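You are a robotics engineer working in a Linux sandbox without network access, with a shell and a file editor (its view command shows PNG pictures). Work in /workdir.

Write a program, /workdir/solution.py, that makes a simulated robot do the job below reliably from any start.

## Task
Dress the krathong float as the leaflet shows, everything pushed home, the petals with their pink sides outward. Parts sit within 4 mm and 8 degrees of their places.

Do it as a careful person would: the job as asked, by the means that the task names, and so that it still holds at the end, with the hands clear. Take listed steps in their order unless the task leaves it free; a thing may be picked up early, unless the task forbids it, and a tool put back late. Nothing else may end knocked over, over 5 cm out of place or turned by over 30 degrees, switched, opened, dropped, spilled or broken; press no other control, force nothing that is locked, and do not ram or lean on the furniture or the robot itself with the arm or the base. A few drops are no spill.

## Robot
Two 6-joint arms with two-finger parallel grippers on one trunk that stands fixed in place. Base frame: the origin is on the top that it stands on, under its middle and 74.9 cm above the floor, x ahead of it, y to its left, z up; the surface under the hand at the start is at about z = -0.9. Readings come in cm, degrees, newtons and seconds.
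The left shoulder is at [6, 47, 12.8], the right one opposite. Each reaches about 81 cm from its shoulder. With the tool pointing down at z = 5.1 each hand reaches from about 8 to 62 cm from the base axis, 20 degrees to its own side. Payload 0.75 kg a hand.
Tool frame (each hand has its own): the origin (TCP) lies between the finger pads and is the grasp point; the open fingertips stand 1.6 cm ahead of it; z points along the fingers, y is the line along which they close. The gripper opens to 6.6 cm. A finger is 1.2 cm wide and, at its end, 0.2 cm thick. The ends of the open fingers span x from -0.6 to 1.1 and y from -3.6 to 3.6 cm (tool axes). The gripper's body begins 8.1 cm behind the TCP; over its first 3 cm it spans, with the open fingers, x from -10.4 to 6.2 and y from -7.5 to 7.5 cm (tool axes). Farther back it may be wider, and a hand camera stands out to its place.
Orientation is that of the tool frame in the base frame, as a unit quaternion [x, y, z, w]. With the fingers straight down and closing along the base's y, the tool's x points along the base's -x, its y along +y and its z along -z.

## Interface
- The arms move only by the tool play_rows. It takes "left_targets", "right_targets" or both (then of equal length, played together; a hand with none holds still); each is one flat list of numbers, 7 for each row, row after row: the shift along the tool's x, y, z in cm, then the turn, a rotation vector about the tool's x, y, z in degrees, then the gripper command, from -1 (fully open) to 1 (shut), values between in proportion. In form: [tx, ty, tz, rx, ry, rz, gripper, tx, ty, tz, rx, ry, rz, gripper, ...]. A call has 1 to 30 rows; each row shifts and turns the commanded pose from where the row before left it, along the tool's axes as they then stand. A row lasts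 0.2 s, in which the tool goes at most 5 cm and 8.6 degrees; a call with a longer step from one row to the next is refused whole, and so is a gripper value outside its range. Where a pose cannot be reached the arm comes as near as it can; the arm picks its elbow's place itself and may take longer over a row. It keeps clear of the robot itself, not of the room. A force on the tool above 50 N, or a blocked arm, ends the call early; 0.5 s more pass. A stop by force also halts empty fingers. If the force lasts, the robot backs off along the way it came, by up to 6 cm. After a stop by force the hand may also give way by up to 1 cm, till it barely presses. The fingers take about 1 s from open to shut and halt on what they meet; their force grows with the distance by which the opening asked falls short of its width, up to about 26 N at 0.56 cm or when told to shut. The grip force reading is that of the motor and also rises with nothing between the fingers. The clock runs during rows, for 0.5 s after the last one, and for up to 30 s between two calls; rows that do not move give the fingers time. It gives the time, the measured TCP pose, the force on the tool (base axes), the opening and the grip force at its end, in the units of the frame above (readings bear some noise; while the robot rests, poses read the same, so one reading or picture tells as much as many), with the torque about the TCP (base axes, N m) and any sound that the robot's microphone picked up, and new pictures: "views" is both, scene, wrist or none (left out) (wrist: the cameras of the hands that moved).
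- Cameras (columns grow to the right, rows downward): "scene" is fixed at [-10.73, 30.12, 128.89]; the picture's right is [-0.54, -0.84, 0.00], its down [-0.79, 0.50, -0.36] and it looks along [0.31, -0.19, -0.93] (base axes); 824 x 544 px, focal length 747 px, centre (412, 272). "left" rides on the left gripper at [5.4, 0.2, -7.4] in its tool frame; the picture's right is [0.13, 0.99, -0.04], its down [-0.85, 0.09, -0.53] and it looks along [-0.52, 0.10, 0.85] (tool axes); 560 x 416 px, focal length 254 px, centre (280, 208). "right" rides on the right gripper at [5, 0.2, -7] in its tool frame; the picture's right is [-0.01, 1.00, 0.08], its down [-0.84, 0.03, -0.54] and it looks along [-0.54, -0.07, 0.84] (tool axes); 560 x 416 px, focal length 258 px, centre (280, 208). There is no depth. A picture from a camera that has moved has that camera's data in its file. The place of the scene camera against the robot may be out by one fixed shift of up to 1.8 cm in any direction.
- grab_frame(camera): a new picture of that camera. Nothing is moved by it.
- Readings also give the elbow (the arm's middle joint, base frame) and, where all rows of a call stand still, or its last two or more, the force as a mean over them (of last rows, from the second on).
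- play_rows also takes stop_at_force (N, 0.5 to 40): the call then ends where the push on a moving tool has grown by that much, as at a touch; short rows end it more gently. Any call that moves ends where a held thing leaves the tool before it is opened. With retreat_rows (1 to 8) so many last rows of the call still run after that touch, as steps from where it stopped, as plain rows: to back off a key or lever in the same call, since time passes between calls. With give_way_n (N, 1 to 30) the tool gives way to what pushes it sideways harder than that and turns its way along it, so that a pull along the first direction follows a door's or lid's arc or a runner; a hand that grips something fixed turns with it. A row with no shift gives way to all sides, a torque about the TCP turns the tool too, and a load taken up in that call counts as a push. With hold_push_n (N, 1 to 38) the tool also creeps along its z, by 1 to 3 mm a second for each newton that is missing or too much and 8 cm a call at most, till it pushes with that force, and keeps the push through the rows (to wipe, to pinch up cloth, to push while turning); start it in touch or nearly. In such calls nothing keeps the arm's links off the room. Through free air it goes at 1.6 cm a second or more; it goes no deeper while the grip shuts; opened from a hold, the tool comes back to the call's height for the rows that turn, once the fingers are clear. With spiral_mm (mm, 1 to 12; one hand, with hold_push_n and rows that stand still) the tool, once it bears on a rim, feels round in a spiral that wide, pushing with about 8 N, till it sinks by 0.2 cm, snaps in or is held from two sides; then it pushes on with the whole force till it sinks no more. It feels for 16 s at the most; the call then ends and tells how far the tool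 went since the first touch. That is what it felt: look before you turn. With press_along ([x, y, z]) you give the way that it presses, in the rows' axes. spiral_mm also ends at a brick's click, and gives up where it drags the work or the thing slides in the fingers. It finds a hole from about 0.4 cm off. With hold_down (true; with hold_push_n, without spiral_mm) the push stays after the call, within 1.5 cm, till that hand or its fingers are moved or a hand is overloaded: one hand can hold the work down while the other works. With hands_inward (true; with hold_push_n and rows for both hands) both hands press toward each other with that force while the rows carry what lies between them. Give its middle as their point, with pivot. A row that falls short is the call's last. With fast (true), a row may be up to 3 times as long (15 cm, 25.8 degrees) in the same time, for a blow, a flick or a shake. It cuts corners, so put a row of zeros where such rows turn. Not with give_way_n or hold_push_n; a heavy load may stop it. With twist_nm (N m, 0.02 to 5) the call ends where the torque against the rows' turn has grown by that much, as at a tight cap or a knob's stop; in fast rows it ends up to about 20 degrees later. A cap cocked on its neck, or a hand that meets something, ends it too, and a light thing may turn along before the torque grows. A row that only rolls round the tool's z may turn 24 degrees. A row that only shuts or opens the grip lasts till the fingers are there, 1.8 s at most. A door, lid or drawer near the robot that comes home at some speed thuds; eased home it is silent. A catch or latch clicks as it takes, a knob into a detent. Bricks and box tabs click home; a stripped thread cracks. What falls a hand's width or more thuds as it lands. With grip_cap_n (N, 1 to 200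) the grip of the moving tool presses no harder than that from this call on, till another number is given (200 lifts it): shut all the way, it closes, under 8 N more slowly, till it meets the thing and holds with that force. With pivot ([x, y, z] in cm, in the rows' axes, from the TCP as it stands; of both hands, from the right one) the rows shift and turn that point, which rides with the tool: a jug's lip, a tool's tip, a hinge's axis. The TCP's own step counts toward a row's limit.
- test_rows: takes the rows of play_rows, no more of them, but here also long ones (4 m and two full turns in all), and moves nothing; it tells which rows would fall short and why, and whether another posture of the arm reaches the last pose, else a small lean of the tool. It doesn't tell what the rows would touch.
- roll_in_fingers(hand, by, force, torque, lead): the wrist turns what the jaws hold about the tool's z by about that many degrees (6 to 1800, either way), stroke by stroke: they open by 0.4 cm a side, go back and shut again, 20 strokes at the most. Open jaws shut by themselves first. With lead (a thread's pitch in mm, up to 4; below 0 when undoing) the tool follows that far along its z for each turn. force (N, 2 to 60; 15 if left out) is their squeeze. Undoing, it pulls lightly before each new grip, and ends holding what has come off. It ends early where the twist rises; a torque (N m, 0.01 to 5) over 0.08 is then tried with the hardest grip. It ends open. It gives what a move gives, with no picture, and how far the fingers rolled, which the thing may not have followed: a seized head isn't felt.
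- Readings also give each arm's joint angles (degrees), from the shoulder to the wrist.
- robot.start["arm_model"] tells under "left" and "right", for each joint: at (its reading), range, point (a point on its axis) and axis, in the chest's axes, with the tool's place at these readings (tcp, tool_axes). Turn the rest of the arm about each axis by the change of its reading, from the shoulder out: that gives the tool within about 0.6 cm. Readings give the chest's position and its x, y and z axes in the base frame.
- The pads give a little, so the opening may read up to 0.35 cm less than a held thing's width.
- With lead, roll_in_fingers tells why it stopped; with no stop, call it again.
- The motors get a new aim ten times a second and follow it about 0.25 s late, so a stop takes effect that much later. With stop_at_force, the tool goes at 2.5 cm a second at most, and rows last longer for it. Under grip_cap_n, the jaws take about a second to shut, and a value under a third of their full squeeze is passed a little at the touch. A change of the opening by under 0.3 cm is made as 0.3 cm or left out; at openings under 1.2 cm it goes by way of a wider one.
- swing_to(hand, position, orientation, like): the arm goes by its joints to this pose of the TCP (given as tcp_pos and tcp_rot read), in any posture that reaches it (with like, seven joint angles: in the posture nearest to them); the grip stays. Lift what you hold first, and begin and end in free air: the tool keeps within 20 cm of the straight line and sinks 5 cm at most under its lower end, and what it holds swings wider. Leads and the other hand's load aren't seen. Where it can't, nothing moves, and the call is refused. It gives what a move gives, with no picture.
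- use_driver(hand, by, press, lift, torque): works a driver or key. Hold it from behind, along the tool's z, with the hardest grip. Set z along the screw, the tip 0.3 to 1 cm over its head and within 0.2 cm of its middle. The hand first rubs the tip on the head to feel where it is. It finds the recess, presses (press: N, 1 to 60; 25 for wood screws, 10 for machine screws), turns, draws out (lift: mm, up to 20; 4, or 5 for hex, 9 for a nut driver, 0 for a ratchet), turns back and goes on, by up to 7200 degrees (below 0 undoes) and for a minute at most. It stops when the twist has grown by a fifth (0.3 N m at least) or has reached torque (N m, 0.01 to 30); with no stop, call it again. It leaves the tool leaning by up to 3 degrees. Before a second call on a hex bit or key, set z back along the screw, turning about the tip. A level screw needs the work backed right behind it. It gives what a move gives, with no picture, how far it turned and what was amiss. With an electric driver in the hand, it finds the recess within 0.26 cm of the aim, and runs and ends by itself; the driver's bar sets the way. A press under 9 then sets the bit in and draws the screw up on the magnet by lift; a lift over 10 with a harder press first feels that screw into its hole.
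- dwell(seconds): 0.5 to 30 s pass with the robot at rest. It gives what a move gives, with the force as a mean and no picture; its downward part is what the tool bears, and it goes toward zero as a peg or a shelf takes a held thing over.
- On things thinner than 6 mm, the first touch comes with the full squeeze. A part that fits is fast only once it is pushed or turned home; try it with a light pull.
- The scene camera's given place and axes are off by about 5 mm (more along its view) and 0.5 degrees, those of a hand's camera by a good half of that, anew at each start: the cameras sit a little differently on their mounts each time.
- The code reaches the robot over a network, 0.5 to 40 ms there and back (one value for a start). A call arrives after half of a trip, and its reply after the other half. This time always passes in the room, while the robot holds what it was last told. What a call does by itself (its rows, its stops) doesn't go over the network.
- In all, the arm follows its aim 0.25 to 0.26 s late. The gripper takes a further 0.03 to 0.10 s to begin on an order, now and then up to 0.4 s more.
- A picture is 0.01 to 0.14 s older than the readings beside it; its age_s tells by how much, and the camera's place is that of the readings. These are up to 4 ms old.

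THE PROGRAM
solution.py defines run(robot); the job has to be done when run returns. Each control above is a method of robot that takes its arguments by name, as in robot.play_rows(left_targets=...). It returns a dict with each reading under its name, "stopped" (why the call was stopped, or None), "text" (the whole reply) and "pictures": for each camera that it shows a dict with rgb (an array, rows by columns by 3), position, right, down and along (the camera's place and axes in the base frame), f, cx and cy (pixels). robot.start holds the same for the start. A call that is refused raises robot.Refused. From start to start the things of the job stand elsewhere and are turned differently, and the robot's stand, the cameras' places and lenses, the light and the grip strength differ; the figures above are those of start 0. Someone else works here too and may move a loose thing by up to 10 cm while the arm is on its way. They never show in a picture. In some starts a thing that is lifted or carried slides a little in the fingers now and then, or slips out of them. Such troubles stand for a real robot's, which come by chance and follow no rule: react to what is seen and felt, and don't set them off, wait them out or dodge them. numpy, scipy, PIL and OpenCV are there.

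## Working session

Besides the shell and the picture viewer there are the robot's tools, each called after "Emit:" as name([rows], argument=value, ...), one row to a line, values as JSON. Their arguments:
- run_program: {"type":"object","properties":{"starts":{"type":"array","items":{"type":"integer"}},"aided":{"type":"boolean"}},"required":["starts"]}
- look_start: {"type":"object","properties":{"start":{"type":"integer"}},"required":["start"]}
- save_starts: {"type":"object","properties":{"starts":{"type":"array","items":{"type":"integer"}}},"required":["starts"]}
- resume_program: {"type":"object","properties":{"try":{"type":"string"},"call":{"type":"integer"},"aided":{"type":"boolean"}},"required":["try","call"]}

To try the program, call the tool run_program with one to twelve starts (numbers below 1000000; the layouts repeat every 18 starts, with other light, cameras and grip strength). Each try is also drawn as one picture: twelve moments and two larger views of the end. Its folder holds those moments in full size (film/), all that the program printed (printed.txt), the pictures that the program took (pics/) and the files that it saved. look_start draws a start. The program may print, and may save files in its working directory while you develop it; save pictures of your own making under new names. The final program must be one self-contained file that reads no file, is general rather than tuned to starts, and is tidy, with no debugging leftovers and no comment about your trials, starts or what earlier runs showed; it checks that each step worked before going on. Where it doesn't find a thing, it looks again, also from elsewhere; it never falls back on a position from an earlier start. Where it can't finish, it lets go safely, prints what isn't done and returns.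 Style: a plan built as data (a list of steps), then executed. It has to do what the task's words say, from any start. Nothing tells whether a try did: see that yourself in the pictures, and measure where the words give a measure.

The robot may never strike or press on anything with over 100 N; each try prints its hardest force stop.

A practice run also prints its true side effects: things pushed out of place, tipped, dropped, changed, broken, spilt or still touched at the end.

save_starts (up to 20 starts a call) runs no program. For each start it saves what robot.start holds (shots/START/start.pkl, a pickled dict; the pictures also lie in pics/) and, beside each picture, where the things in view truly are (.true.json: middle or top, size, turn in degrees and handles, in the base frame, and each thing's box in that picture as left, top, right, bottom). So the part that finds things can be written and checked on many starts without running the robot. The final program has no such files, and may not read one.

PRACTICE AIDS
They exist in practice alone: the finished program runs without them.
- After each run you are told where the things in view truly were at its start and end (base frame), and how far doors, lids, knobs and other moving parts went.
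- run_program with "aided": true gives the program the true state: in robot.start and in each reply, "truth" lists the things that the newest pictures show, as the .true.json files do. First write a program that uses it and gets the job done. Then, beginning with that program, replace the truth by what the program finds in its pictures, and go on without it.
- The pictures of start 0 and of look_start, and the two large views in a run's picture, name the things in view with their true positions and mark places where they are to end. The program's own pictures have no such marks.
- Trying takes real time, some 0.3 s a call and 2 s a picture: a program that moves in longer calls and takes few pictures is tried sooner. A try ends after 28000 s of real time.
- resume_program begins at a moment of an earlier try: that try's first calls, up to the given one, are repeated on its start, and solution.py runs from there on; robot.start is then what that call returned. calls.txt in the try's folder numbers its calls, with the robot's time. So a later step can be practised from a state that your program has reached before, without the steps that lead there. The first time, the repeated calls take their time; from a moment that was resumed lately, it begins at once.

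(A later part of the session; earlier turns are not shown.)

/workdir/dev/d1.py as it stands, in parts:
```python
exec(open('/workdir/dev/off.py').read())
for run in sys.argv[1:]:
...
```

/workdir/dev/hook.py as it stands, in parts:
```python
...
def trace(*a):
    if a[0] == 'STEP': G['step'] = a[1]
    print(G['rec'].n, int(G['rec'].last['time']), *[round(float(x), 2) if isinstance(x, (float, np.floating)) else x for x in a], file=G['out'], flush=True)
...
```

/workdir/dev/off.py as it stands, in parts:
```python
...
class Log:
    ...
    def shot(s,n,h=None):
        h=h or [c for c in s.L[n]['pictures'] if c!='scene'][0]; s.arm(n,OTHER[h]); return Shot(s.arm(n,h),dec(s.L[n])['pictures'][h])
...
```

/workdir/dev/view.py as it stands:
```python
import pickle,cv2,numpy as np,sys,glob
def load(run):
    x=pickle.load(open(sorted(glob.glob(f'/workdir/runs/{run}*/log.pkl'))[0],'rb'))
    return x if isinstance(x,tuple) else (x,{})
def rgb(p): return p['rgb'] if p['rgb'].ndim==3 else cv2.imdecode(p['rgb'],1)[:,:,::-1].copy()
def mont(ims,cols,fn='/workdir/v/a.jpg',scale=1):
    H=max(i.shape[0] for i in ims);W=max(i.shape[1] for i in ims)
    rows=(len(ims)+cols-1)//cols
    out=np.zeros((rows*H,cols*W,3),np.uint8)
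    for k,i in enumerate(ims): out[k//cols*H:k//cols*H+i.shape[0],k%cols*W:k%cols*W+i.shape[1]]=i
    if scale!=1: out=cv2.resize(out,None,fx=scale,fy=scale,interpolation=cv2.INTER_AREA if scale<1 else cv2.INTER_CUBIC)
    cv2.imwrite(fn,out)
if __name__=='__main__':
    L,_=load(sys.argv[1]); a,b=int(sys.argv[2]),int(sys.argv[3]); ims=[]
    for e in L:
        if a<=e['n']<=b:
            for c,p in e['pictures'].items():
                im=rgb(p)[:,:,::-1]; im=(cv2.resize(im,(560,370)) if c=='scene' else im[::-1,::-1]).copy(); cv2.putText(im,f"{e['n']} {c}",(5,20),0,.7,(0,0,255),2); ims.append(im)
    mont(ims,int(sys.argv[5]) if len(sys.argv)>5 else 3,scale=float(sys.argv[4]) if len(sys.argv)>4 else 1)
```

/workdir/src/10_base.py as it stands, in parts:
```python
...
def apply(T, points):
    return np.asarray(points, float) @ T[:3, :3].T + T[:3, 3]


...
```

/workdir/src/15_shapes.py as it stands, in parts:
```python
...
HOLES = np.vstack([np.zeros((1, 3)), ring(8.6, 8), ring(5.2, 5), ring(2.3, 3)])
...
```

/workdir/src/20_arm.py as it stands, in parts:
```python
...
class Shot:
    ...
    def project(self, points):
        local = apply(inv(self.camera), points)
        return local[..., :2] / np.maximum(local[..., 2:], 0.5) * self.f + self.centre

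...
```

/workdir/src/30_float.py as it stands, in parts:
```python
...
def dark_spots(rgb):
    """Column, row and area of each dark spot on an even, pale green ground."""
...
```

Emit:
run_program(starts=[1,2,3,4,5,6,7,8,9,10,11,12], aided=true)

```text
start 1: the program ran to its end; ended at 1778 s after 1231 calls; force stops 0; side effects: none; picture: runs/015_start1/film.png
truly, at the start (base frame, cm): banana trunk float middle [37.0, 0.0, 1.6], turned -85.0 degrees; marigold middle [25.4, -18.4, 2.7], turned -32.0 degrees; marigold middle [25.5, -25.4, 2.7], turned 52.0 degrees; marigold middle [25.5, -32.3, 2.7], turned -103.0 degrees; marigold middle [31.9, -21.6, 2.7], turned -51.0 degrees; marigold middle [32.0, -29.0, 2.7], turned -31.0 degrees; folded leaf petal middle [22.0, 36.0, 5.0], turned -88.0 degrees; folded leaf petal middle [22.4, 25.8, 5.0], turned -88.0 degrees; folded leaf petal middle [29.0, 36.3, 5.0], turned -88.0 degrees; folded leaf petal middle [29.4, 26.1, 5.0], turned -88.0 degrees; folded leaf petal middle [36.0, 36.6, 5.0], turned -88.0 degrees; folded leaf petal middle [36.5, 26.4, 5.0], turned -88.0 degrees; folded leaf petal middle [43.0, 36.9, 5.0], turned -87.0 degrees; folded leaf petal middle [43.5, 26.7, 5.0], turned -88.0 degrees; yellow candle middle [38.9, -25.2, 5.1], turned 127.0 degrees; incense stick middle [45.5, -17.7, 8.1], turned -89.0 degrees
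truly, at the end (base frame, cm): banana trunk float middle [37.7, -0.5, 1.6], turned -85.0 degrees; marigold middle [42.5, 0.0, 4.0], turned -83.0 degrees; marigold middle [33.6, 2.0, 4.0], turned 7.0 degrees; marigold middle [34.1, -3.7, 4.0], turned -119.0 degrees; marigold middle [38.7, 4.1, 4.0], turned 5.0 degrees; marigold middle [39.7, -4.9, 4.0], turned 27.0 degrees; folded leaf petal middle [31.8, 4.4, 6.3], turned -130.0 degrees; folded leaf petal middle [37.0, 7.7, 6.3], turned -173.0 degrees; folded leaf petal middle [29.4, -1.3, 6.3], turned -84.0 degrees; folded leaf petal middle [42.6, 5.4, 6.3], turned 141.0 degrees; folded leaf petal middle [43.6, -5.4, 6.3], turned 51.0 degrees; folded leaf petal middle [46.0, 0.3, 6.3], turned 96.0 degrees; folded leaf petal middle [38.5, -8.8, 6.3], turned 5.0 degrees; folded leaf petal middle [32.8, -6.4, 6.3], turned -40.0 degrees; yellow candle middle [37.7, -0.5, 6.4], turned 173.0 degrees; incense stick middle [36.6, -2.7, 9.4], turned -66.0 degrees

start 2: the program ran to its end; ended at 1574 s after 1033 calls; force stops 0; side effects: none; picture: runs/015_start2/film.png
truly, at the start (base frame, cm): banana trunk float middle [34.3, -2.3, 1.4], turned -93.0 degrees; marigold middle [22.6, -28.2, 2.5], turned 128.0 degrees; marigold middle [23.1, -35.3, 2.5], turned 32.0 degrees; marigold middle [28.9, -23.9, 2.5], turned -105.0 degrees; marigold middle [29.5, -31.5, 2.5], turned 114.0 degrees; folded leaf petal middle [17.0, 32.4, 4.8], turned -85.0 degrees; folded leaf petal middle [17.9, 22.1, 4.8], turned -85.0 degrees; folded leaf petal middle [24.1, 33.0, 4.8], turned -85.0 degrees; folded leaf petal middle [25.0, 22.7, 4.8], turned -85.0 degrees; folded leaf petal middle [31.3, 33.7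, 4.8], turned -85.0 degrees; folded leaf petal middle [32.2, 23.3, 4.8], turned -85.0 degrees; folded leaf petal middle [38.4, 34.3, 4.8], turned -85.0 degrees; folded leaf petal middle [39.3, 24.0, 4.8], turned -85.0 degrees; yellow candle middle [36.2, -27.2, 5.0], turned -89.0 degrees; incense stick middle [42.5, -19.0, 8.0], turned -86.0 degrees; incense stick middle [43.4, -26.4, 8.0], turned -86.0 degrees
truly, at the end (base frame, cm): banana trunk float middle [34.5, -2.6, 1.4], turned -93.0 degrees; marigold middle [36.3, 2.0, 3.9], turned -86.0 degrees; marigold middle [35.8, -7.3, 3.9], turned 116.0 degrees; marigold middle [30.5, -5.3, 3.9], turned 19.0 degrees; marigold middle [30.7, 0.5, 3.9], turned -64.0 degrees; marigold middle [39.4, -2.8, 3.9], turned -136.0 degrees; folded leaf petal middle [29.2, 3.2, 6.2], turned -138.0 degrees; folded leaf petal middle [34.9, 5.8, 6.2], turned 177.0 degrees; folded leaf petal middle [26.1, -2.2, 6.2], turned -92.0 degrees; folded leaf petal middle [40.3, 2.7, 6.2], turned 133.0 degrees; folded leaf petal middle [28.7, -7.8, 6.2], turned -47.0 degrees; folded leaf petal middle [42.9, -3.0, 6.2], turned 87.0 degrees; folded leaf petal middle [39.8, -8.4, 6.2], turned 42.0 degrees; folded leaf petal middle [34.2, -11.0, 6.2], turned -3.0 degrees; yellow candle middle [34.5, -2.6, 6.3], turned -62.0 degrees; incense stick middle [33.3, -4.4, 9.3], turned -64.0 degrees

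start 3: the program ran to its end; ended at 1387 s after 811 calls; force stops 0; side effects: krathong petal0 is still touched; picture: runs/015_start3/film.png
truly, at the start (base frame, cm): banana trunk float middle [38.6, -3.0, 1.0], turned -74.0 degrees; marigold middle [27.9, -23.8, 2.2], turned 112.0 degrees; marigold middle [28.6, -31.0, 2.2], turned 39.0 degrees; marigold middle [29.2, -38.1, 2.2], turned 9.0 degrees; marigold middle [34.9, -26.5, 2.2], turned 85.0 degrees; marigold middle [35.6, -34.2, 2.2], turned 71.0 degrees; folded leaf petal middle [20.7, 32.0, 4.5], turned -89.0 degrees; folded leaf petal middle [20.8, 21.5, 4.5], turned -89.0 degrees; folded leaf petal middle [28.0, 32.1, 4.5], turned -89.0 degrees; folded leaf petal middle [28.1, 21.6, 4.5], turned -89.0 degrees; folded leaf petal middle [35.3, 32.3, 4.5], turned -89.0 degrees; folded leaf petal middle [35.4, 21.7, 4.5], turned -89.0 degrees; folded leaf petal middle [42.6, 32.4, 4.5], turned -89.0 degrees; folded leaf petal middle [42.7, 21.8, 4.5], turned -89.0 degrees; incense stick middle [48.7, -21.3, 7.7], turned -85.0 degrees; incense stick middle [49.8, -29.1, 7.7], turned -85.0 degrees
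truly, at the end (base frame, cm): banana trunk float middle [39.1, -2.4, 1.0], turned -75.0 degrees; marigold middle [39.3, 2.6, 3.5], turned 161.0 degrees; marigold middle [36.0, -6.3, 3.5], turned 116.0 degrees; marigold middle [34.4, -0.6, 3.5], turned 7.0 degrees; marigold middle [43.9, -1.1, 3.5], turned 147.0 degrees; marigold middle [41.8, -6.5, 3.5], turned 16.0 degrees; folded leaf petal middle [32.0, 1.7, 10.5], turned -122.0 degrees; folded leaf petal middle [35.1, -9.4, 5.8], turned -30.0 degrees; folded leaf petal middle [30.9, -4.5, 5.8], turned -75.0 degrees; folded leaf petal middle [43.1, 4.6, 5.8], turned 150.0 degrees; folded leaf petal middle [36.9, 5.9, 5.8], turned -165.0 degrees; folded leaf petal middle [47.4, -0.2, 5.8], turned 105.0 degrees; folded leaf petal middle [41.3, -10.6, 5.8], turned 15.0 degrees; folded leaf petal middle [46.1, -6.4, 5.8], turned 60.0 degrees; yellow candle middle [41.3, -30.4, 4.7], turned -79.0 degrees; incense stick middle [47.5, -21.8, 7.7], turned -84.0 degrees
Not done: the float is not where it was.

start 4: the program ran to its end; ended at 1440 s after 856 calls; force stops 0; side effects: none; picture: runs/015_start4/film.png
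truly, at the start (base frame, cm): banana trunk float middle [38.8, -3.1, 1.2], turned -86.0 degrees; marigold middle [28.0, -24.7, 2.4], turned -99.0 degrees; marigold middle [28.6, -31.9, 2.4], turned 160.0 degrees; marigold middle [29.3, -39.1, 2.4], turned -95.0 degrees; marigold middle [35.0, -27.5, 2.4], turned -160.0 degrees; marigold middle [35.7, -35.1, 2.4], turned 58.0 degrees; folded leaf petal middle [23.0, 32.0, 4.7], turned -86.0 degrees; folded leaf petal middle [23.7, 21.5, 4.7], turned -86.0 degrees; folded leaf petal middle [30.3, 32.4, 4.7], turned -86.0 degrees; folded leaf petal middle [30.9, 21.9, 4.7], turned -86.0 degrees; folded leaf petal middle [37.5, 32.9, 4.7], turned -86.0 degrees; folded leaf petal middle [38.2, 22.4, 4.7], turned -86.0 degrees; folded leaf petal middle [44.8, 33.4, 4.7], turned -86.0 degrees; folded leaf petal middle [45.5, 22.9, 4.7], turned -86.0 degrees; yellow candle middle [42.5, -30.6, 4.9], turned -174.0 degrees; incense stick middle [48.7, -22.1, 7.9], turned -85.0 degrees
truly, at the end (base frame, cm): banana trunk float middle [38.9, -3.2, 1.2], turned -86.0 degrees; marigold middle [34.7, -0.6, 3.7], turned -66.0 degrees; marigold middle [35.1, -6.4, 3.7], turned -144.0 degrees; marigold middle [43.8, -2.8, 3.7], turned -23.0 degrees; marigold middle [40.8, -7.8, 3.7], turned -106.0 degrees; marigold middle [40.0, 1.6, 3.7], turned 52.0 degrees; folded leaf petal middle [21.7, 32.1, 4.7], turned -86.0 degrees; folded leaf petal middle [38.2, 5.4, 6.1], turned -175.0 degrees; folded leaf petal middle [30.2, -3.8, 6.1], turned -85.0 degrees; folded leaf petal middle [47.5, -2.6, 6.1], turned 94.0 degrees; folded leaf petal middle [33.7, -9.3, 6.1], turned -41.0 degrees; folded leaf petal middle [44.0, 2.8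, 6.1], turned 139.0 degrees; folded leaf petal middle [39.5, -11.9, 6.0], turned 4.0 degrees; folded leaf petal middle [44.9, -8.4, 6.1], turned 50.0 degrees; yellow candle middle [41.6, -31.1, 4.9], turned -173.0 degrees; incense stick middle [47.7, -22.6, 7.9], turned -84.0 degrees
Not done: not all parts are to be seen.

start 5: the program ran to its end; ended at 1567 s after 1065 calls; force stops 0; side effects: none; picture: runs/015_start5/film.png
truly, at the start (base frame, cm): banana trunk float middle [34.9, -4.7, 1.6], turned -96.0 degrees; marigold middle [21.2, -21.8, 2.8], turned -171.0 degrees; marigold middle [20.8, -29.1, 2.8], turned -25.0 degrees; marigold middle [20.5, -36.4, 2.8], turned -81.0 degrees; marigold middle [27.8, -25.5, 2.8], turned -95.0 degrees; marigold middle [27.4, -33.3, 2.8], turned -99.0 degrees; folded leaf petal middle [21.4, 34.6, 5.1], turned -94.0 degrees; folded leaf petal middle [20.7, 24.0, 5.1], turned -94.0 degrees; folded leaf petal middle [28.8, 34.1, 5.1], turned -94.0 degrees; folded leaf petal middle [28.1, 23.5, 5.1], turned -94.0 degrees; folded leaf petal middle [36.2, 33.7, 5.1], turned -94.0 degrees; folded leaf petal middle [35.5, 23.0, 5.1], turned -94.0 degrees; folded leaf petal middle [43.5, 33.2, 5.1], turned -94.0 degrees; folded leaf petal middle [42.8, 22.5, 5.1], turned -94.0 degrees; yellow candle middle [34.9, -29.8, 5.3], turned 103.0 degrees; incense stick middle [42.4, -22.2, 8.4], turned -93.0 degrees
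truly, at the end (base frame, cm): banana trunk float middle [35.0, -4.7, 1.6], turned -95.0 degrees; marigold middle [36.9, 0.0, 4.1], turned 132.0 degrees; marigold middle [40.0, -5.1, 4.1], turned -16.0 degrees; marigold middle [31.2, -1.3, 4.1], turned -153.0 degrees; marigold middle [36.1, -9.6, 4.1], turned -32.0 degrees; marigold middle [30.7, -7.2, 4.1], turned -88.0 degrees; folded leaf petal middle [35.8, 4.0, 6.5], turned 175.0 degrees; folded leaf petal middle [41.2, 0.5, 6.5], turned 130.0 degrees; folded leaf petal middle [26.2, -3.9, 6.5], turned -95.0 degrees; folded leaf petal middle [43.6, -5.5, 6.5], turned 85.0 degrees; folded leaf petal middle [34.2, -13.4, 6.5], turned -6.0 degrees; folded leaf petal middle [29.8, 1.5, 6.5], turned -140.0 degrees; folded leaf petal middle [40.1, -10.9, 6.5], turned 40.0 degrees; folded leaf petal middle [28.8, -9.8, 6.5], turned -51.0 degrees; yellow candle middle [35.0, -4.6, 6.7], turned 129.0 degrees; incense stick middle [33.9, -6.7, 9.8], turned -77.0 degrees

start 6: the program ran to its end; ended at 1695 s after 1139 calls; force stops 0; side effects: none; picture: runs/015_start6/film.png
truly, at the start (base frame, cm): banana trunk float middle [39.2, -3.1, 1.6], turned -88.0 degrees; marigold middle [28.7, -27.2, 2.9], turned -121.0 degrees; marigold middle [30.0, -34.5, 2.9], turned 77.0 degrees; marigold middle [31.3, -41.7, 2.9], turned -32.0 degrees; marigold middle [36.1, -29.4, 2.9], turned -33.0 degrees; marigold middle [37.5, -37.1, 2.9], turned 38.0 degrees; folded leaf petal middle [20.0, 31.6, 5.3], turned -85.0 degrees; folded leaf petal middle [21.1, 20.9, 5.3], turned -85.0 degrees; folded leaf petal middle [27.5, 32.3, 5.3], turned -85.0 degrees; folded leaf petal middle [28.5,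 21.5, 5.3], turned -85.0 degrees; folded leaf petal middle [34.9, 33.0, 5.3], turned -85.0 degrees; folded leaf petal middle [35.9, 22.2, 5.3], turned -85.0 degrees; folded leaf petal middle [42.4, 33.7, 5.3], turned -85.0 degrees; folded leaf petal middle [43.4, 22.9, 5.3], turned -85.0 degrees; yellow candle middle [44.0, -31.9, 5.4], turned -128.0 degrees; incense stick middle [50.1, -23.0, 8.6], turned -80.0 degrees
truly, at the end (base frame, cm): banana trunk float middle [40.3, -2.3, 1.6], turned -87.0 degrees; marigold middle [36.4, -5.5, 4.3], turned -73.0 degrees; marigold middle [42.2, -7.0, 4.3], turned 56.0 degrees; marigold middle [41.7, 2.6, 4.3], turned -28.0 degrees; marigold middle [45.4, -2.1, 4.3], turned 28.0 degrees; marigold middle [36.0, 0.5, 4.3], turned 19.0 degrees; folded leaf petal middle [34.3, 3.2, 6.6], turned -132.0 degrees; folded leaf petal middle [39.9, 6.5, 6.6], turned -177.0 degrees; folded leaf petal middle [31.5, -2.8, 6.6], turned -87.0 degrees; folded leaf petal middle [45.8, 3.7, 6.6], turned 138.0 degrees; folded leaf petal middle [34.9, -8.3, 6.6], turned -42.0 degrees; folded leaf petal middle [49.2, -1.9, 6.6], turned 93.0 degrees; folded leaf petal middle [40.8, -11.1, 6.6], turned 2.0 degrees; folded leaf petal middle [46.4, -7.8, 6.6], turned 48.0 degrees; yellow candle middle [40.4, -2.3, 6.8], turned -97.0 degrees; incense stick middle [39.1, -4.6, 9.9], turned -58.0 degrees

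start 7: the program ran to its end; ended at 319 s after 96 calls; force stops 0; side effects: none; picture: runs/015_start7/film.png
truly, at the start (base frame, cm): banana trunk float middle [36.4, -2.1, 1.6], turned -90.0 degrees; marigold middle [24.2, -22.3, 2.8], turned 28.0 degrees; marigold middle [24.5, -29.6, 2.8], turned -129.0 degrees; marigold middle [24.8, -36.8, 2.8], turned 86.0 degrees; marigold middle [31.1, -25.4, 2.8], turned -118.0 degrees; marigold middle [31.5, -33.1, 2.8], turned -150.0 degrees; folded leaf petal middle [20.2, 36.0, 5.2], turned -97.0 degrees; folded leaf petal middle [19.0, 25.4, 5.2], turned -97.0 degrees; folded leaf petal middle [27.5, 35.2, 5.2], turned -97.0 degrees; folded leaf petal middle [26.3, 24.5, 5.2], turned -97.0 degrees; folded leaf petal middle [34.9, 34.3, 5.2], turned -97.0 degrees; folded leaf petal middle [33.6, 23.7, 5.2], turned -97.0 degrees; folded leaf petal middle [42.2, 33.5, 5.2], turned -96.0 degrees; folded leaf petal middle [41.0, 22.8, 5.2], turned -97.0 degrees; yellow candle middle [38.6, -28.9, 5.3], turned 81.0 degrees; incense stick middle [45.3, -20.7, 8.5], turned -87.0 degrees
truly, at the end (base frame, cm): banana trunk float middle [36.4, -2.1, 1.6], turned -90.0 degrees; marigold middle [24.2, -22.3, 2.8], turned 28.0 degrees; marigold middle [24.5, -29.6, 2.8], turned -129.0 degrees; marigold middle [24.8, -36.8, 2.8], turned 86.0 degrees; marigold middle [31.1, -25.4, 2.8], turned -118.0 degrees; marigold middle [31.5, -33.1, 2.8], turned -150.0 degrees; folded leaf petal middle [20.2, 36.0, 5.2], turned -97.0 degrees; folded leaf petal middle [19.0, 25.4, 5.2], turned -97.0 degrees; folded leaf petal middle [27.5, 35.2, 5.2], turned -97.0 degrees; folded leaf petal middle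 [26.3, 24.5, 5.2], turned -97.0 degrees; folded leaf petal middle [34.9, 34.3, 5.2], turned -97.0 degrees; folded leaf petal middle [33.6, 23.7, 5.2], turned -97.0 degrees; folded leaf petal middle [42.2, 33.5, 5.2], turned -96.0 degrees; folded leaf petal middle [41.0, 22.8, 5.2], turned -97.0 degrees; yellow candle middle [38.6, -28.9, 5.3], turned 81.0 degrees; incense stick middle [45.3, -20.7, 8.5], turned -87.0 degrees
Not done: not all parts are to be seen.

start 8: the program ran to its end; ended at 95 s after 60 calls; force stops 0; side effects: none; picture: runs/015_start8/film.png
truly, at the start (base frame, cm): banana trunk float middle [38.8, -2.1, 1.8], turned -90.0 degrees; marigold middle [29.9, -25.3, 2.9], turned 177.0 degrees; marigold middle [31.4, -32.1, 2.9], turned 151.0 degrees; marigold middle [32.9, -38.9, 2.9], turned -46.0 degrees; marigold middle [36.9, -27.0, 2.9], turned -119.0 degrees; marigold middle [38.5, -34.3, 2.9], turned -56.0 degrees; folded leaf petal middle [18.5, 28.3, 5.2], turned -76.0 degrees; folded leaf petal middle [21.0, 18.4, 5.2], turned -76.0 degrees; folded leaf petal middle [25.4, 30.0, 5.2], turned -76.0 degrees; folded leaf petal middle [27.9, 20.1, 5.2], turned -76.0 degrees; folded leaf petal middle [32.3, 31.7, 5.2], turned -76.0 degrees; folded leaf petal middle [34.8, 21.8, 5.2], turned -76.0 degrees; folded leaf petal middle [39.2, 33.4, 5.2], turned -76.0 degrees; folded leaf petal middle [41.6, 23.5, 5.2], turned -76.0 degrees; incense stick middle [49.6, -20.2, 8.3], turned -78.0 degrees; incense stick middle [51.4, -27.5, 8.3], turned -78.0 degrees
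truly, at the end (base frame, cm): banana trunk float middle [38.8, -2.1, 1.8], turned -90.0 degrees; marigold middle [29.9, -25.3, 2.9], turned 177.0 degrees; marigold middle [32.9, -38.9, 2.9], turned -46.0 degrees; marigold middle [36.9, -27.0, 2.9], turned -119.0 degrees; marigold middle [38.5, -34.3, 2.9], turned -56.0 degrees; folded leaf petal middle [18.5, 28.3, 5.2], turned -76.0 degrees; folded leaf petal middle [21.0, 18.4, 5.2], turned -76.0 degrees; folded leaf petal middle [25.4, 30.0, 5.2], turned -76.0 degrees; folded leaf petal middle [27.9, 20.1, 5.2], turned -76.0 degrees; folded leaf petal middle [32.3, 31.7, 5.2], turned -76.0 degrees; folded leaf petal middle [34.8, 21.8, 5.2], turned -76.0 degrees; folded leaf petal middle [39.2, 33.4, 5.2], turned -76.0 degrees; folded leaf petal middle [41.6, 23.5, 5.2], turned -76.0 degrees; yellow candle middle [44.6, -29.2, 5.4], turned 165.0 degrees; incense stick middle [49.6, -20.2, 8.3], turned -78.0 degrees; incense stick middle [51.4, -27.5, 8.3], turned -78.0 degrees
Not done: the float is not to be seen.

start 9: the program ran to its end; ended at 329 s after 99 calls; force stops 0; side effects: none; picture: runs/015_start9/film.png
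truly, at the start (base frame, cm): banana trunk float middle [36.7, -2.7, 1.8], turned -94.0 degrees; marigold middle [24.2, -22.5, 3.0], turned 151.0 degrees; marigold middle [23.9, -29.4, 3.0], turned 170.0 degrees; marigold middle [23.7, -36.4, 3.0], turned 142.0 degrees; marigold middle [30.5, -26.0, 3.0], turned -121.0 degrees; marigold middle [30.3, -33.4, 3.0], turned 104.0 degrees; folded leaf petal middle [25.3, 32.6, 5.2], turned -92.0 degrees; folded leaf petal middle [25.0, 22.5, 5.2], turned -92.0 degrees; folded leaf petal middle [32.4, 32.4, 5.2], turned -92.0 degrees; folded leaf petal middle [32.0, 22.2, 5.2], turned -92.0 degrees; folded leaf petal middle [39.4, 32.2, 5.2], turned -92.0 degrees; folded leaf petal middle [39.1, 22.0, 5.2], turned -92.0 degrees; folded leaf petal middle [46.1, 21.7, 5.2], turned -92.0 degrees; yellow candle middle [37.4, -29.9, 5.4], turned -64.0 degrees; incense stick middle [44.2, -30.2, 8.3], turned -92.0 degrees; incense stick middle [44.1, -37.5, 8.3], turned -92.0 degrees
truly, at the end (base frame, cm): banana trunk float middle [36.7, -2.7, 1.8], turned -94.0 degrees; marigold middle [24.2, -22.5, 3.0], turned 151.0 degrees; marigold middle [23.9, -29.4, 3.0], turned 170.0 degrees; marigold middle [23.7, -36.4, 3.0], turned 142.0 degrees; marigold middle [30.5, -26.0, 3.0], turned -121.0 degrees; marigold middle [30.3, -33.4, 3.0], turned 104.0 degrees; folded leaf petal middle [25.3, 32.6, 5.2], turned -92.0 degrees; folded leaf petal middle [25.0, 22.5, 5.2], turned -92.0 degrees; folded leaf petal middle [32.4, 32.4, 5.2], turned -92.0 degrees; folded leaf petal middle [32.0, 22.2, 5.2], turned -92.0 degrees; folded leaf petal middle [39.4, 32.2, 5.2], turned -92.0 degrees; folded leaf petal middle [39.1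, 22.0, 5.2], turned -92.0 degrees; folded leaf petal middle [46.4, 31.9, 5.2], turned -92.0 degrees; folded leaf petal middle [46.1, 21.7, 5.2], turned -92.0 degrees; yellow candle middle [37.4, -29.9, 5.4], turned -64.0 degrees; incense stick middle [44.4, -22.8, 8.3], turned -92.0 degrees
Not done: not all parts are to be seen.

start 10: the program ran to its end; ended at 1588 s after 1052 calls; force stops 0; side effects: none; picture: runs/015_start10/film.png
truly, at the start (base frame, cm): banana trunk float middle [33.3, -5.7, 1.9], turned -85.0 degrees; marigold middle [24.6, -27.8, 3.1], turned -82.0 degrees; marigold middle [25.2, -35.0, 3.1], turned -122.0 degrees; marigold middle [25.9, -42.2, 3.1], turned -11.0 degrees; marigold middle [31.6, -30.6, 3.1], turned -71.0 degrees; marigold middle [32.3, -38.2, 3.1], turned -98.0 degrees; folded leaf petal middle [15.0, 23.2, 5.5], turned -72.0 degrees; folded leaf petal middle [18.3, 13.1, 5.5], turned -72.0 degrees; folded leaf petal middle [22.0, 25.5, 5.5], turned -72.0 degrees; folded leaf petal middle [25.2, 15.4, 5.5], turned -72.0 degrees; folded leaf petal middle [29.0, 27.7, 5.5], turned -72.0 degrees; folded leaf petal middle [32.2, 17.6, 5.5], turned -72.0 degrees; folded leaf petal middle [35.9, 29.9, 5.5], turned -72.0 degrees; folded leaf petal middle [39.1, 19.8, 5.5], turned -72.0 degrees; yellow candle middle [39.1, -33.8, 5.6], turned -60.0 degrees; incense stick middle [45.6, -25.3, 8.7], turned -85.0 degrees
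truly, at the end (base frame, cm): banana trunk float middle [34.0, -5.7, 1.9], turned -83.0 degrees; marigold middle [38.9, -5.2, 4.5], turned -29.0 degrees; marigold middle [30.4, -9.1, 4.5], turned -173.0 degrees; marigold middle [34.9, -0.9, 4.5], turned 77.0 degrees; marigold middle [36.1, -10.3, 4.5], turned -10.0 degrees; marigold middle [29.6, -3.3, 4.5], turned -70.0 degrees; folded leaf petal middle [38.9, 0.6, 6.8], turned 141.0 degrees; folded leaf petal middle [29.0, -12.0, 6.8], turned -36.0 degrees; folded leaf petal middle [32.9, 2.9, 6.8], turned -173.0 degrees; folded leaf petal middle [35.0, -14.4, 6.8], turned 6.0 degrees; folded leaf petal middle [27.7, -0.8, 6.8], turned -127.0 degrees; folded leaf petal middle [42.6, -4.7, 6.8], turned 97.0 degrees; folded leaf petal middle [25.4, -6.8, 6.8], turned -83.0 degrees; folded leaf petal middle [40.3, -10.6, 6.8], turned 52.0 degrees; yellow candle middle [34.0, -5.7, 7.0], turned -23.0 degrees; incense stick middle [32.9, -8.0, 10.0], turned -56.0 degrees

start 11: the program ran to its end; ended at 1898 s after 1247 calls; force stops 0; side effects: none; picture: runs/015_start11/film.png
truly, at the start (base frame, cm): banana trunk float middle [35.4, -6.6, 1.1], turned -97.0 degrees; marigold middle [22.8, -24.0, 2.4], turned 67.0 degrees; marigold middle [22.2, -31.3, 2.4], turned -26.0 degrees; marigold middle [21.6, -38.6, 2.4], turned -93.0 degrees; marigold middle [29.3, -27.9, 2.4], turned -177.0 degrees; marigold middle [28.6, -35.7, 2.4], turned -140.0 degrees; folded leaf petal middle [24.9, 29.9, 4.7], turned -91.0 degrees; folded leaf petal middle [24.7, 19.2, 4.7], turned -91.0 degrees; folded leaf petal middle [32.3, 29.8, 4.7], turned -91.0 degrees; folded leaf petal middle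 [32.1, 19.1, 4.7], turned -91.0 degrees; folded leaf petal middle [39.7, 29.7, 4.7], turned -91.0 degrees; folded leaf petal middle [39.5, 19.0, 4.7], turned -91.0 degrees; folded leaf petal middle [46.9, 18.9, 4.7], turned -91.0 degrees; yellow candle middle [36.2, -32.4, 4.9], turned 169.0 degrees; incense stick middle [44.4, -25.2, 8.0], turned -95.0 degrees; incense stick middle [43.8, -33.0, 8.0], turned -95.0 degrees
truly, at the end (base frame, cm): banana trunk float middle [35.8, -7.5, 1.1], turned -96.0 degrees; marigold middle [40.9, -8.0, 3.7], turned 63.0 degrees; marigold middle [31.5, -10.0, 3.7], turned -38.0 degrees; marigold middle [36.9, -12.4, 3.7], turned 172.0 degrees; marigold middle [32.1, -4.1, 3.7], turned -135.0 degrees; marigold middle [37.9, -2.9, 3.7], turned -71.0 degrees; folded leaf petal middle [30.7, -1.3, 6.1], turned -141.0 degrees; folded leaf petal middle [44.6, -8.4, 6.1], turned 84.0 degrees; folded leaf petal middle [27.1, -6.7, 6.1], turned -96.0 degrees; folded leaf petal middle [42.1, -2.4, 6.1], turned 129.0 degrees; folded leaf petal middle [36.7, 1.2, 6.1], turned 174.0 degrees; folded leaf petal middle [41.0, -13.8, 6.1], turned 40.0 degrees; folded leaf petal middle [35.0, -16.3, 6.1], turned -6.0 degrees; folded leaf petal middle [29.6, -12.6, 6.1], turned -51.0 degrees; yellow candle middle [35.9, -7.5, 6.2], turned -163.0 degrees; incense stick middle [34.3, -9.5, 9.4], turned -69.0 degrees

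start 12: the program ran to its end; ended at 1631 s after 1060 calls; force stops 0; side effects: none; picture: runs/015_start12/film.png
truly, at the start (base frame, cm): banana trunk float middle [36.4, -3.1, 1.6], turned -89.0 degrees; marigold middle [22.8, -23.0, 2.8], turned 106.0 degrees; marigold middle [22.4, -30.3, 2.8], turned -26.0 degrees; marigold middle [22.1, -37.5, 2.8], turned -89.0 degrees; marigold middle [29.4, -26.7, 2.8], turned 25.0 degrees; marigold middle [29.0, -34.4, 2.8], turned 21.0 degrees; folded leaf petal middle [24.2, 33.0, 5.1], turned -93.0 degrees; folded leaf petal middle [23.6, 22.4, 5.1], turned -93.0 degrees; folded leaf petal middle [31.5, 32.6, 5.1], turned -93.0 degrees; folded leaf petal middle [30.9, 22.0, 5.1], turned -93.0 degrees; folded leaf petal middle [38.8, 32.2, 5.1], turned -93.0 degrees; folded leaf petal middle [38.2, 21.6, 5.1], turned -93.0 degrees; folded leaf petal middle [46.2, 31.7, 5.1], turned -93.0 degrees; folded leaf petal middle [45.6, 21.1, 5.1], turned -94.0 degrees; yellow candle middle [36.4, -30.9, 5.3], turned -13.0 degrees; incense stick middle [43.8, -23.4, 8.4], turned -93.0 degrees
truly, at the end (base frame, cm): banana trunk float middle [36.9, -2.8, 1.6], turned -88.0 degrees; marigold middle [41.9, -2.6, 4.1], turned 72.0 degrees; marigold middle [32.8, 0.0, 4.1], turned -69.0 degrees; marigold middle [33.0, -5.9, 4.1], turned -160.0 degrees; marigold middle [38.7, -7.5, 4.1], turned 74.0 degrees; marigold middle [38.4, 2.0, 4.1], turned 90.0 degrees; folded leaf petal middle [42.4, 3.0, 6.5], turned 136.0 degrees; folded leaf petal middle [31.1, 2.7, 6.5], turned -133.0 degrees; folded leaf petal middle [31.5, -8.7, 6.5], turned -42.0 degrees; folded leaf petal middle [45.6,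 -2.5, 6.5], turned 92.0 degrees; folded leaf petal middle [28.3, -3.1, 6.5], turned -89.0 degrees; folded leaf petal middle [42.9, -8.3, 6.5], turned 48.0 degrees; folded leaf petal middle [36.7, 5.8, 6.5], turned -178.0 degrees; folded leaf petal middle [37.2, -11.5, 6.5], turned 2.0 degrees; yellow candle middle [36.9, -2.8, 6.7], turned 14.0 degrees; incense stick middle [35.8, -5.0, 9.7], turned -66.0 degrees
```

```bash
cd /workdir; cat > dev/sum.sh <<'E'
for d in $(ls -d /workdir/runs/$1_start* | sort -V); do t=$d/trace.txt; echo "== $(basename $d) sunk $(grep -c SUNK $t) miss $(grep MISS $t | awk '{printf "%s%s ", substr($4,1,1),$5}') $(tail -1 $t)"; grep -E "TROUBLE|LOST|NOT HOME|STOP|CRASH|NOTE|no view" $t | cut -c1-170 | head -${2:-8}; done
E
bash dev/sum.sh 015
```

```text
== 015_start1 sunk 19 miss i14 i14 i14 i14 i14 i14 i14 i14 i15  1231 1777 END 3263.4 65.89
1044 1531 TROUBLE a incense won't go into its hole
== 015_start2 sunk 19 miss p6 p6  1033 1574 END 2877.76 62.28
== 015_start3 sunk 14 miss  811 1387 END 2538.57 80.03
104 288 TROUBLE there is no way to set every marigold
775 1286 TROUBLE the float is not where it was
793 1336 TROUBLE the float is not where it was
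811 1387 TROUBLE the float is not where it was
== 015_start4 sunk 14 miss  856 1440 END 2605.49 119.36
793 1232 TROUBLE the left hand has no clear way
856 1440 TROUBLE not all parts are to be seen
== 015_start5 sunk 19 miss p3  1065 1567 END 2960.21 62.67
== 015_start6 sunk 19 miss p7 p7 i14 i14  1139 1695 END 3133.07 66.04
== 015_start7 sunk 0 miss  96 319 END 537.27 122.1
96 319 TROUBLE not all parts are to be seen
== 015_start8 sunk 0 miss  60 95 END 144.2 1.69
20 30 TROUBLE the float is not to be seen
40 63 TROUBLE the float is not to be seen
60 95 TROUBLE the float is not to be seen
== 015_start9 sunk 0 miss  99 329 END 539.61 93.06
99 329 TROUBLE not all parts are to be seen
== 015_start10 sunk 18 miss i16 i16  1052 1587 END 3084.95 60.84
== 015_start11 sunk 19 miss i14 i14 i14 i14 i14 i14  1247 1897 END 3851.65 113.53
1093 1687 TROUBLE a incense won't go into its hole
== 015_start12 sunk 19 miss i14 i15 i15  1060 1631 END 2811.73 90.28
```

```bash
cd /workdir && grep find runs/015_start8/trace.txt | head -12; grep -v creep runs/015_start3/trace.txt | awk '$1>=765 && $1<=793' | cut -c1-150; cat > dev/d4.py <<'E'
exec(open('/workdir/dev/off.py').read())
ims=[]
for a in sys.argv[1:]:
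    r,ns=a.split(':'); lg=Log(r+'/../'+r)
    for n in map(int,ns.split(',')):
        sh=lg.shot(n); im=sh.rgb[:,:,::-1].copy(); st=lg.L[n].get('state')
        if st:
            for p in sh.project(apply(st['top'],HOLES*st['s'])): cv2.circle(im,tuple(p.round().astype(int).tolist()),7,(0,0,255),1)
        for p in dark_spots(sh.rgb)[:,:2]: cv2.circle(im,tuple(p.round().astype(int).tolist()),10,(255,0,0),1)
        im=im[::-1,::-1].copy(); cv2.putText(im,f'{r} {n}',(5,20),0,.6,(0,0,255),2); ims.append(im)
mont(ims,3)
E
sed -i "s#runs/{run}\*/log.pkl#runs/{run}/log.pkl#" dev/view.py; python dev/d4.py 015_start8:3,4,6,8 015_start3:775,793
```

```text
2 1 STEP find_float
3 2 find left [ 0  3  4  5  6  7 11 12]
4 3 find right [ 3  4  5  6  7  8 11 12]
6 6 find left [0 1 8]
8 9 find right [0 4 5]
10 12 find left [ 0  4  5 10 11 12 13]
12 15 find right [ 0  5  6 10 11 12]
14 19 find left [ 7 11 12]
16 24 find right [ 9 10]
18 27 find left [2 9]
20 30 find right [ 9 10]
22 32 STEP find_float
767 1269 STEP gauge
771 1277 gauge petal [-1.02 -1.94  7.3 ] [-0.31  0.08  0.07] [ 0.05 -2.34 -0.86] [0.47 0.69] 0.81
771 1277 STEP insert
775 1286 hover [-0.04 -0.05 -0.02] [0.42 0.7 ] 0.81
775 1286 register [16] [ 0 14 15 16] [-1.81 -2.59  0.08 -0.    0.   -0.01] 0.03
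775 1286 TROUBLE the float is not where it was
775 1286 STEP wake
777 1287 STEP follow_float
784 1310 locate [38.7  -2.92  2.98] -1.0 2.71 0.43
784 1310 STEP choose_stations
784 1310 stage marigold 0.0 []
784 1310 stage petal 2.38 [('l', None, 4, 7.6, 23)]
784 1310 stage candle 1.64 [('r', None, 0, 8.2, 30)]
784 1310 stage incense 4.65 [('r', None, 14, 11.7, 25), ('r', None, 15, 11.7, 25), ('r', None, 16, 11.7, 25)]
784 1310 STEP gauge
789 1327 gauge petal [-0.98 -1.84  7.39] [0.06 0.13 0.1 ] [-1.08  0.77 -0.89] [0.49 0.69] 0.78
789 1327 STEP insert
793 1336 hover [-0.04 -0.02 -0.03] [0.41 0.68] 0.78
793 1336 register [16] [ 0 14 15 16] [ 1.71  0.39  0.01 -0.    0.    0.04] 0.01
793 1336 TROUBLE the float is not where it was
793 1336 STEP wake
```

View /workdir/v/a.jpg

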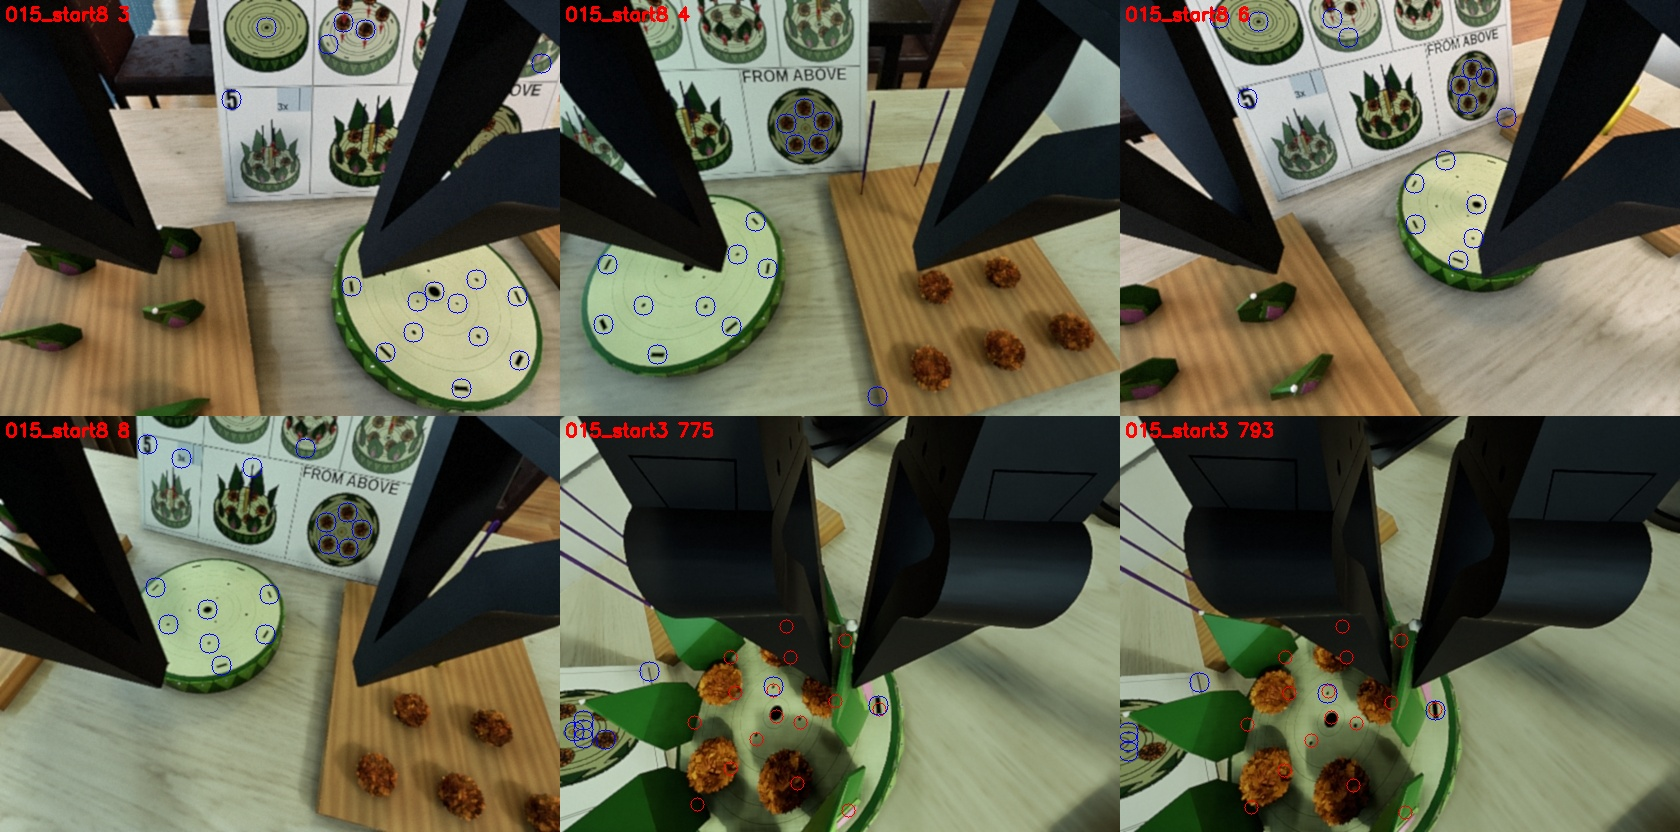

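```bash
cd /workdir && grep -E "stage incense" runs/015_start{1,11}/trace.txt | cut -c1-170; awk '$1>=860 && $1<=1090' runs/015_start1/trace.txt | grep -vE "STEP|stage" | awk '{ if ($3=="creep") { if ($4==-0.35) {n++; if (n<=3) print} } else {n=0; print} }' | cut -c1-135 | head -64
```

```text
runs/015_start1/trace.txt:107 289 stage incense 8.55 [('r', None, 14, 11.3, 25), ('r', None, 15, 11.3, 25), ('r', None, 16, 11.3, 15)]
runs/015_start1/trace.txt:1053 1555 stage incense 8.21 [('r', None, 14, 11.5, 23), ('r', None, 15, 11.3, 15), ('r', None, 16, 11.3, 15)]
runs/015_start11/trace.txt:126 380 stage incense 9.12 [('r', None, 14, 12.1, 25), ('r', None, 15, 12.1, 25), ('r', None, 16, 12.1, 25)]
runs/015_start11/trace.txt:1102 1707 stage incense 9.08 [('r', None, 14, 11.7, 16), ('r', None, 15, 12.1, 25), ('r', None, 16, 11.7, 16)]
872 1358 creep -0.35 [-0.05 -0.03  0.39] [6.3 8.7 2.3] 0.34
873 1359 creep -0.35 [-0.02  0.03  0.24] [5.3 8.2 2.3] 0.34
874 1360 creep -0.35 [0.02 0.11 0.16] [4.3 7.6 2.4] 0.34
875 1360 MISS incense 14 0 -0.16
882 1371 gauge incense [ 4.61  0.03 10.56] [-0.02  0.01 -0.  ] [-0.14 -0.17 -0.13] [0.5  0.64] 0.34
887 1379 hover [ 0.01 -0.    0.02] [0.52 0.64] 0.34
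898 1388 creep -0.35 [0.07 0.03 0.09] [4.8 8.5 2.4] 0.34
899 1389 creep -0.35 [0.08 0.05 0.09] [ 6.1 10.9  4.9] 0.34
900 1390 creep -0.35 [0.14 0.11 0.09] [6.6 9.1 5.7] 0.34
901 1391 MISS incense 14 1 -0.09
908 1398 hover [-0.01 -0.   -0.01] [0.51 0.64] 0.34
914 1403 creep -0.35 [0.04 0.01 0.11] [ 0.2 -2.3  5.4] 0.34
915 1403 creep -0.35 [-0.05  0.08  0.11] [0.6 1.3 7.3] 0.34
916 1404 creep -0.35 [0.13 0.25 0.07] [ 2.5  3.8 11. ] 0.34
917 1405 MISS incense 14 2 -0.07
925 1413 hover [ 0.01 -0.01 -0.01] [0.51 0.64] 0.34
948 1432 creep -0.35 [-0.01  0.08  0.1 ] [-0.6  0.2  2.9] 0.34
949 1433 creep -0.35 [0.23 0.25 0.07] [ 2.7  5.5 11.2] 0.34
950 1434 creep -0.35 [0.27 0.3  0.07] [ 3.1  6.5 13.1] 0.34
951 1435 MISS incense 14 3 -0.07
959 1446 gauge incense [ 4.04  0.03 10.77] [-0.58  0.01  0.2 ] [-0.13 -3.27 -0.22] [0.5  0.66] 0.34
964 1454 hover [ 0.04 -0.02  0.05] [0.51 0.66] 0.34
985 1472 creep -0.35 [0.04 0.01 0.05] [ 6.8 11.5  3.8] 0.34
986 1472 creep -0.35 [0.11 0.06 0.05] [ 6.6 11.9  5.3] 0.34
987 1473 creep -0.35 [0.11 0.06 0.05] [2.4 2.4 1.9] 0.34
988 1474 MISS incense 14 4 -0.05
995 1481 hover [-0.01  0.01  0.  ] [0.51 0.66] 0.34
1001 1486 creep -0.35 [0.01 0.01 0.12] [-0.8 -1.2  0.5] 0.34
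1002 1487 creep -0.35 [0.02 0.09 0.06] [2.6 4.  5.7] 0.34
1003 1487 creep -0.35 [0.29 0.28 0.06] [ 6.5  9.2 11.8] 0.34
1004 1488 MISS incense 14 5 -0.06
1011 1496 hover [0. 0. 0.] [0.52 0.66] 0.34
1017 1501 creep -0.35 [-0.06 -0.07  0.01] [ 6.1 11.   2. ] 0.34
1018 1502 creep -0.35 [-0.03 -0.    0.04] [5.1 8.3 2.3] 0.34
1019 1502 creep -0.35 [0.1  0.1  0.05] [4.5 9.1 3. ] 0.34
1020 1503 MISS incense 14 6 -0.05
1027 1514 gauge incense [ 4.01  0.02 10.74] [-0.05  0.   -0.06] [-0.02 -0.12 -0.08] [0.49 0.64] 0.34
1032 1522 hover [ 0.02 -0.01  0.02] [0.51 0.64] 0.34
1039 1527 creep -0.35 [0.03 0.04 0.17] [ 6.8 10.4  0.8] 0.34
1040 1528 creep -0.35 [0.11 0.12 0.1 ] [5.3 8.4 3.8] 0.34
1041 1529 creep -0.35 [0.15 0.16 0.1 ] [ 6.7 10.5  6.8] 0.34
1042 1529 MISS incense 14 7 -0.1
1044 1531 TROUBLE a incense won't go into its hole
1053 1555 locate [38.19 -0.22  3.39] 0.0 3.92 0.4
1058 1572 gauge incense [ 4.05  0.04 10.71] [ 0.03  0.03 -0.04] [-0.47 -0.02 -0.36] [0.51 0.65] 0.34
1063 1581 hover [ 0.03 -0.03  0.04] [0.52 0.66] 0.34
1076 1592 creep -0.35 [ 0.06  0.   -0.05] [5.3 7.8 0.8] 0.34
1077 1592 creep -0.35 [-0.02 -0.05 -0.27] [6.4 9.5 1.8] 0.34
1078 1593 creep -0.35 [-0.   -0.06 -0.49] [6.2 8.3 2.6] 0.34
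1084 1597 SUNK incense 14 0 1.8
1087 1602 register [15] [15] [ 0.33 -0.25 -0.01 -0.   -0.   -0.  ] 0.0
1087 1602 part incense 14 [ 0.01 -0.01 -0.01] [ 1.96 -1.83 -0.  ] [0.6]
```

```bash
cd /workdir && grep -E "hover" runs/015_start11/trace.txt | tail -9 | head -2; grep -E "hover|MISS" runs/015_start6/trace.txt | tail -7 | head -3;  grep -E "hover|MISS" runs/015_start10/trace.txt | tail -6; python dev/d4.py 015_start1:887,1063 015_start11:$(grep -E "hover" runs/015_start11/trace.txt | tail -9 | head -1 | cut -d' ' -f1) 015_start6:$(grep -E "hover" runs/015_start6/trace.txt | tail -5 | head -1 | cut -d' ' -f1) 015_start10:$(grep -E "hover" runs/015_start10/trace.txt | tail -3 | head -1 | cut -d' ' -f1) 015_start12:$(grep -E "hover" runs/015_start12/trace.txt | tail -4 | head -1 | cut -d' ' -f1)
```

```text
981 1561 hover [-0.01  0.   -0.03] [0.53 0.56] 0.36
1009 1587 hover [-0.06 -0.   -0.11] [0.53 0.56] 0.36
975 1497 hover [ 0.05 -0.01  0.16] [0.52 0.68] 0.38
984 1504 MISS incense 14 2 -0.03
991 1511 hover [ 0.04 -0.01  0.1 ] [0.51 0.68] 0.38
926 1437 hover [ 0.03 -0.03  0.01] [0.54 0.71] 0.37
975 1499 hover [ 0.03 -0.01  0.  ] [0.56 0.72] 0.37
994 1515 MISS incense 16 0 0.23
1006 1534 hover [ 0.01 -0.    0.01] [0.59 0.72] 0.37
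1014 1540 MISS incense 16 1 0.09
1022 1549 hover [-0.03 -0.   -0.11] [0.58 0.71] 0.37
```

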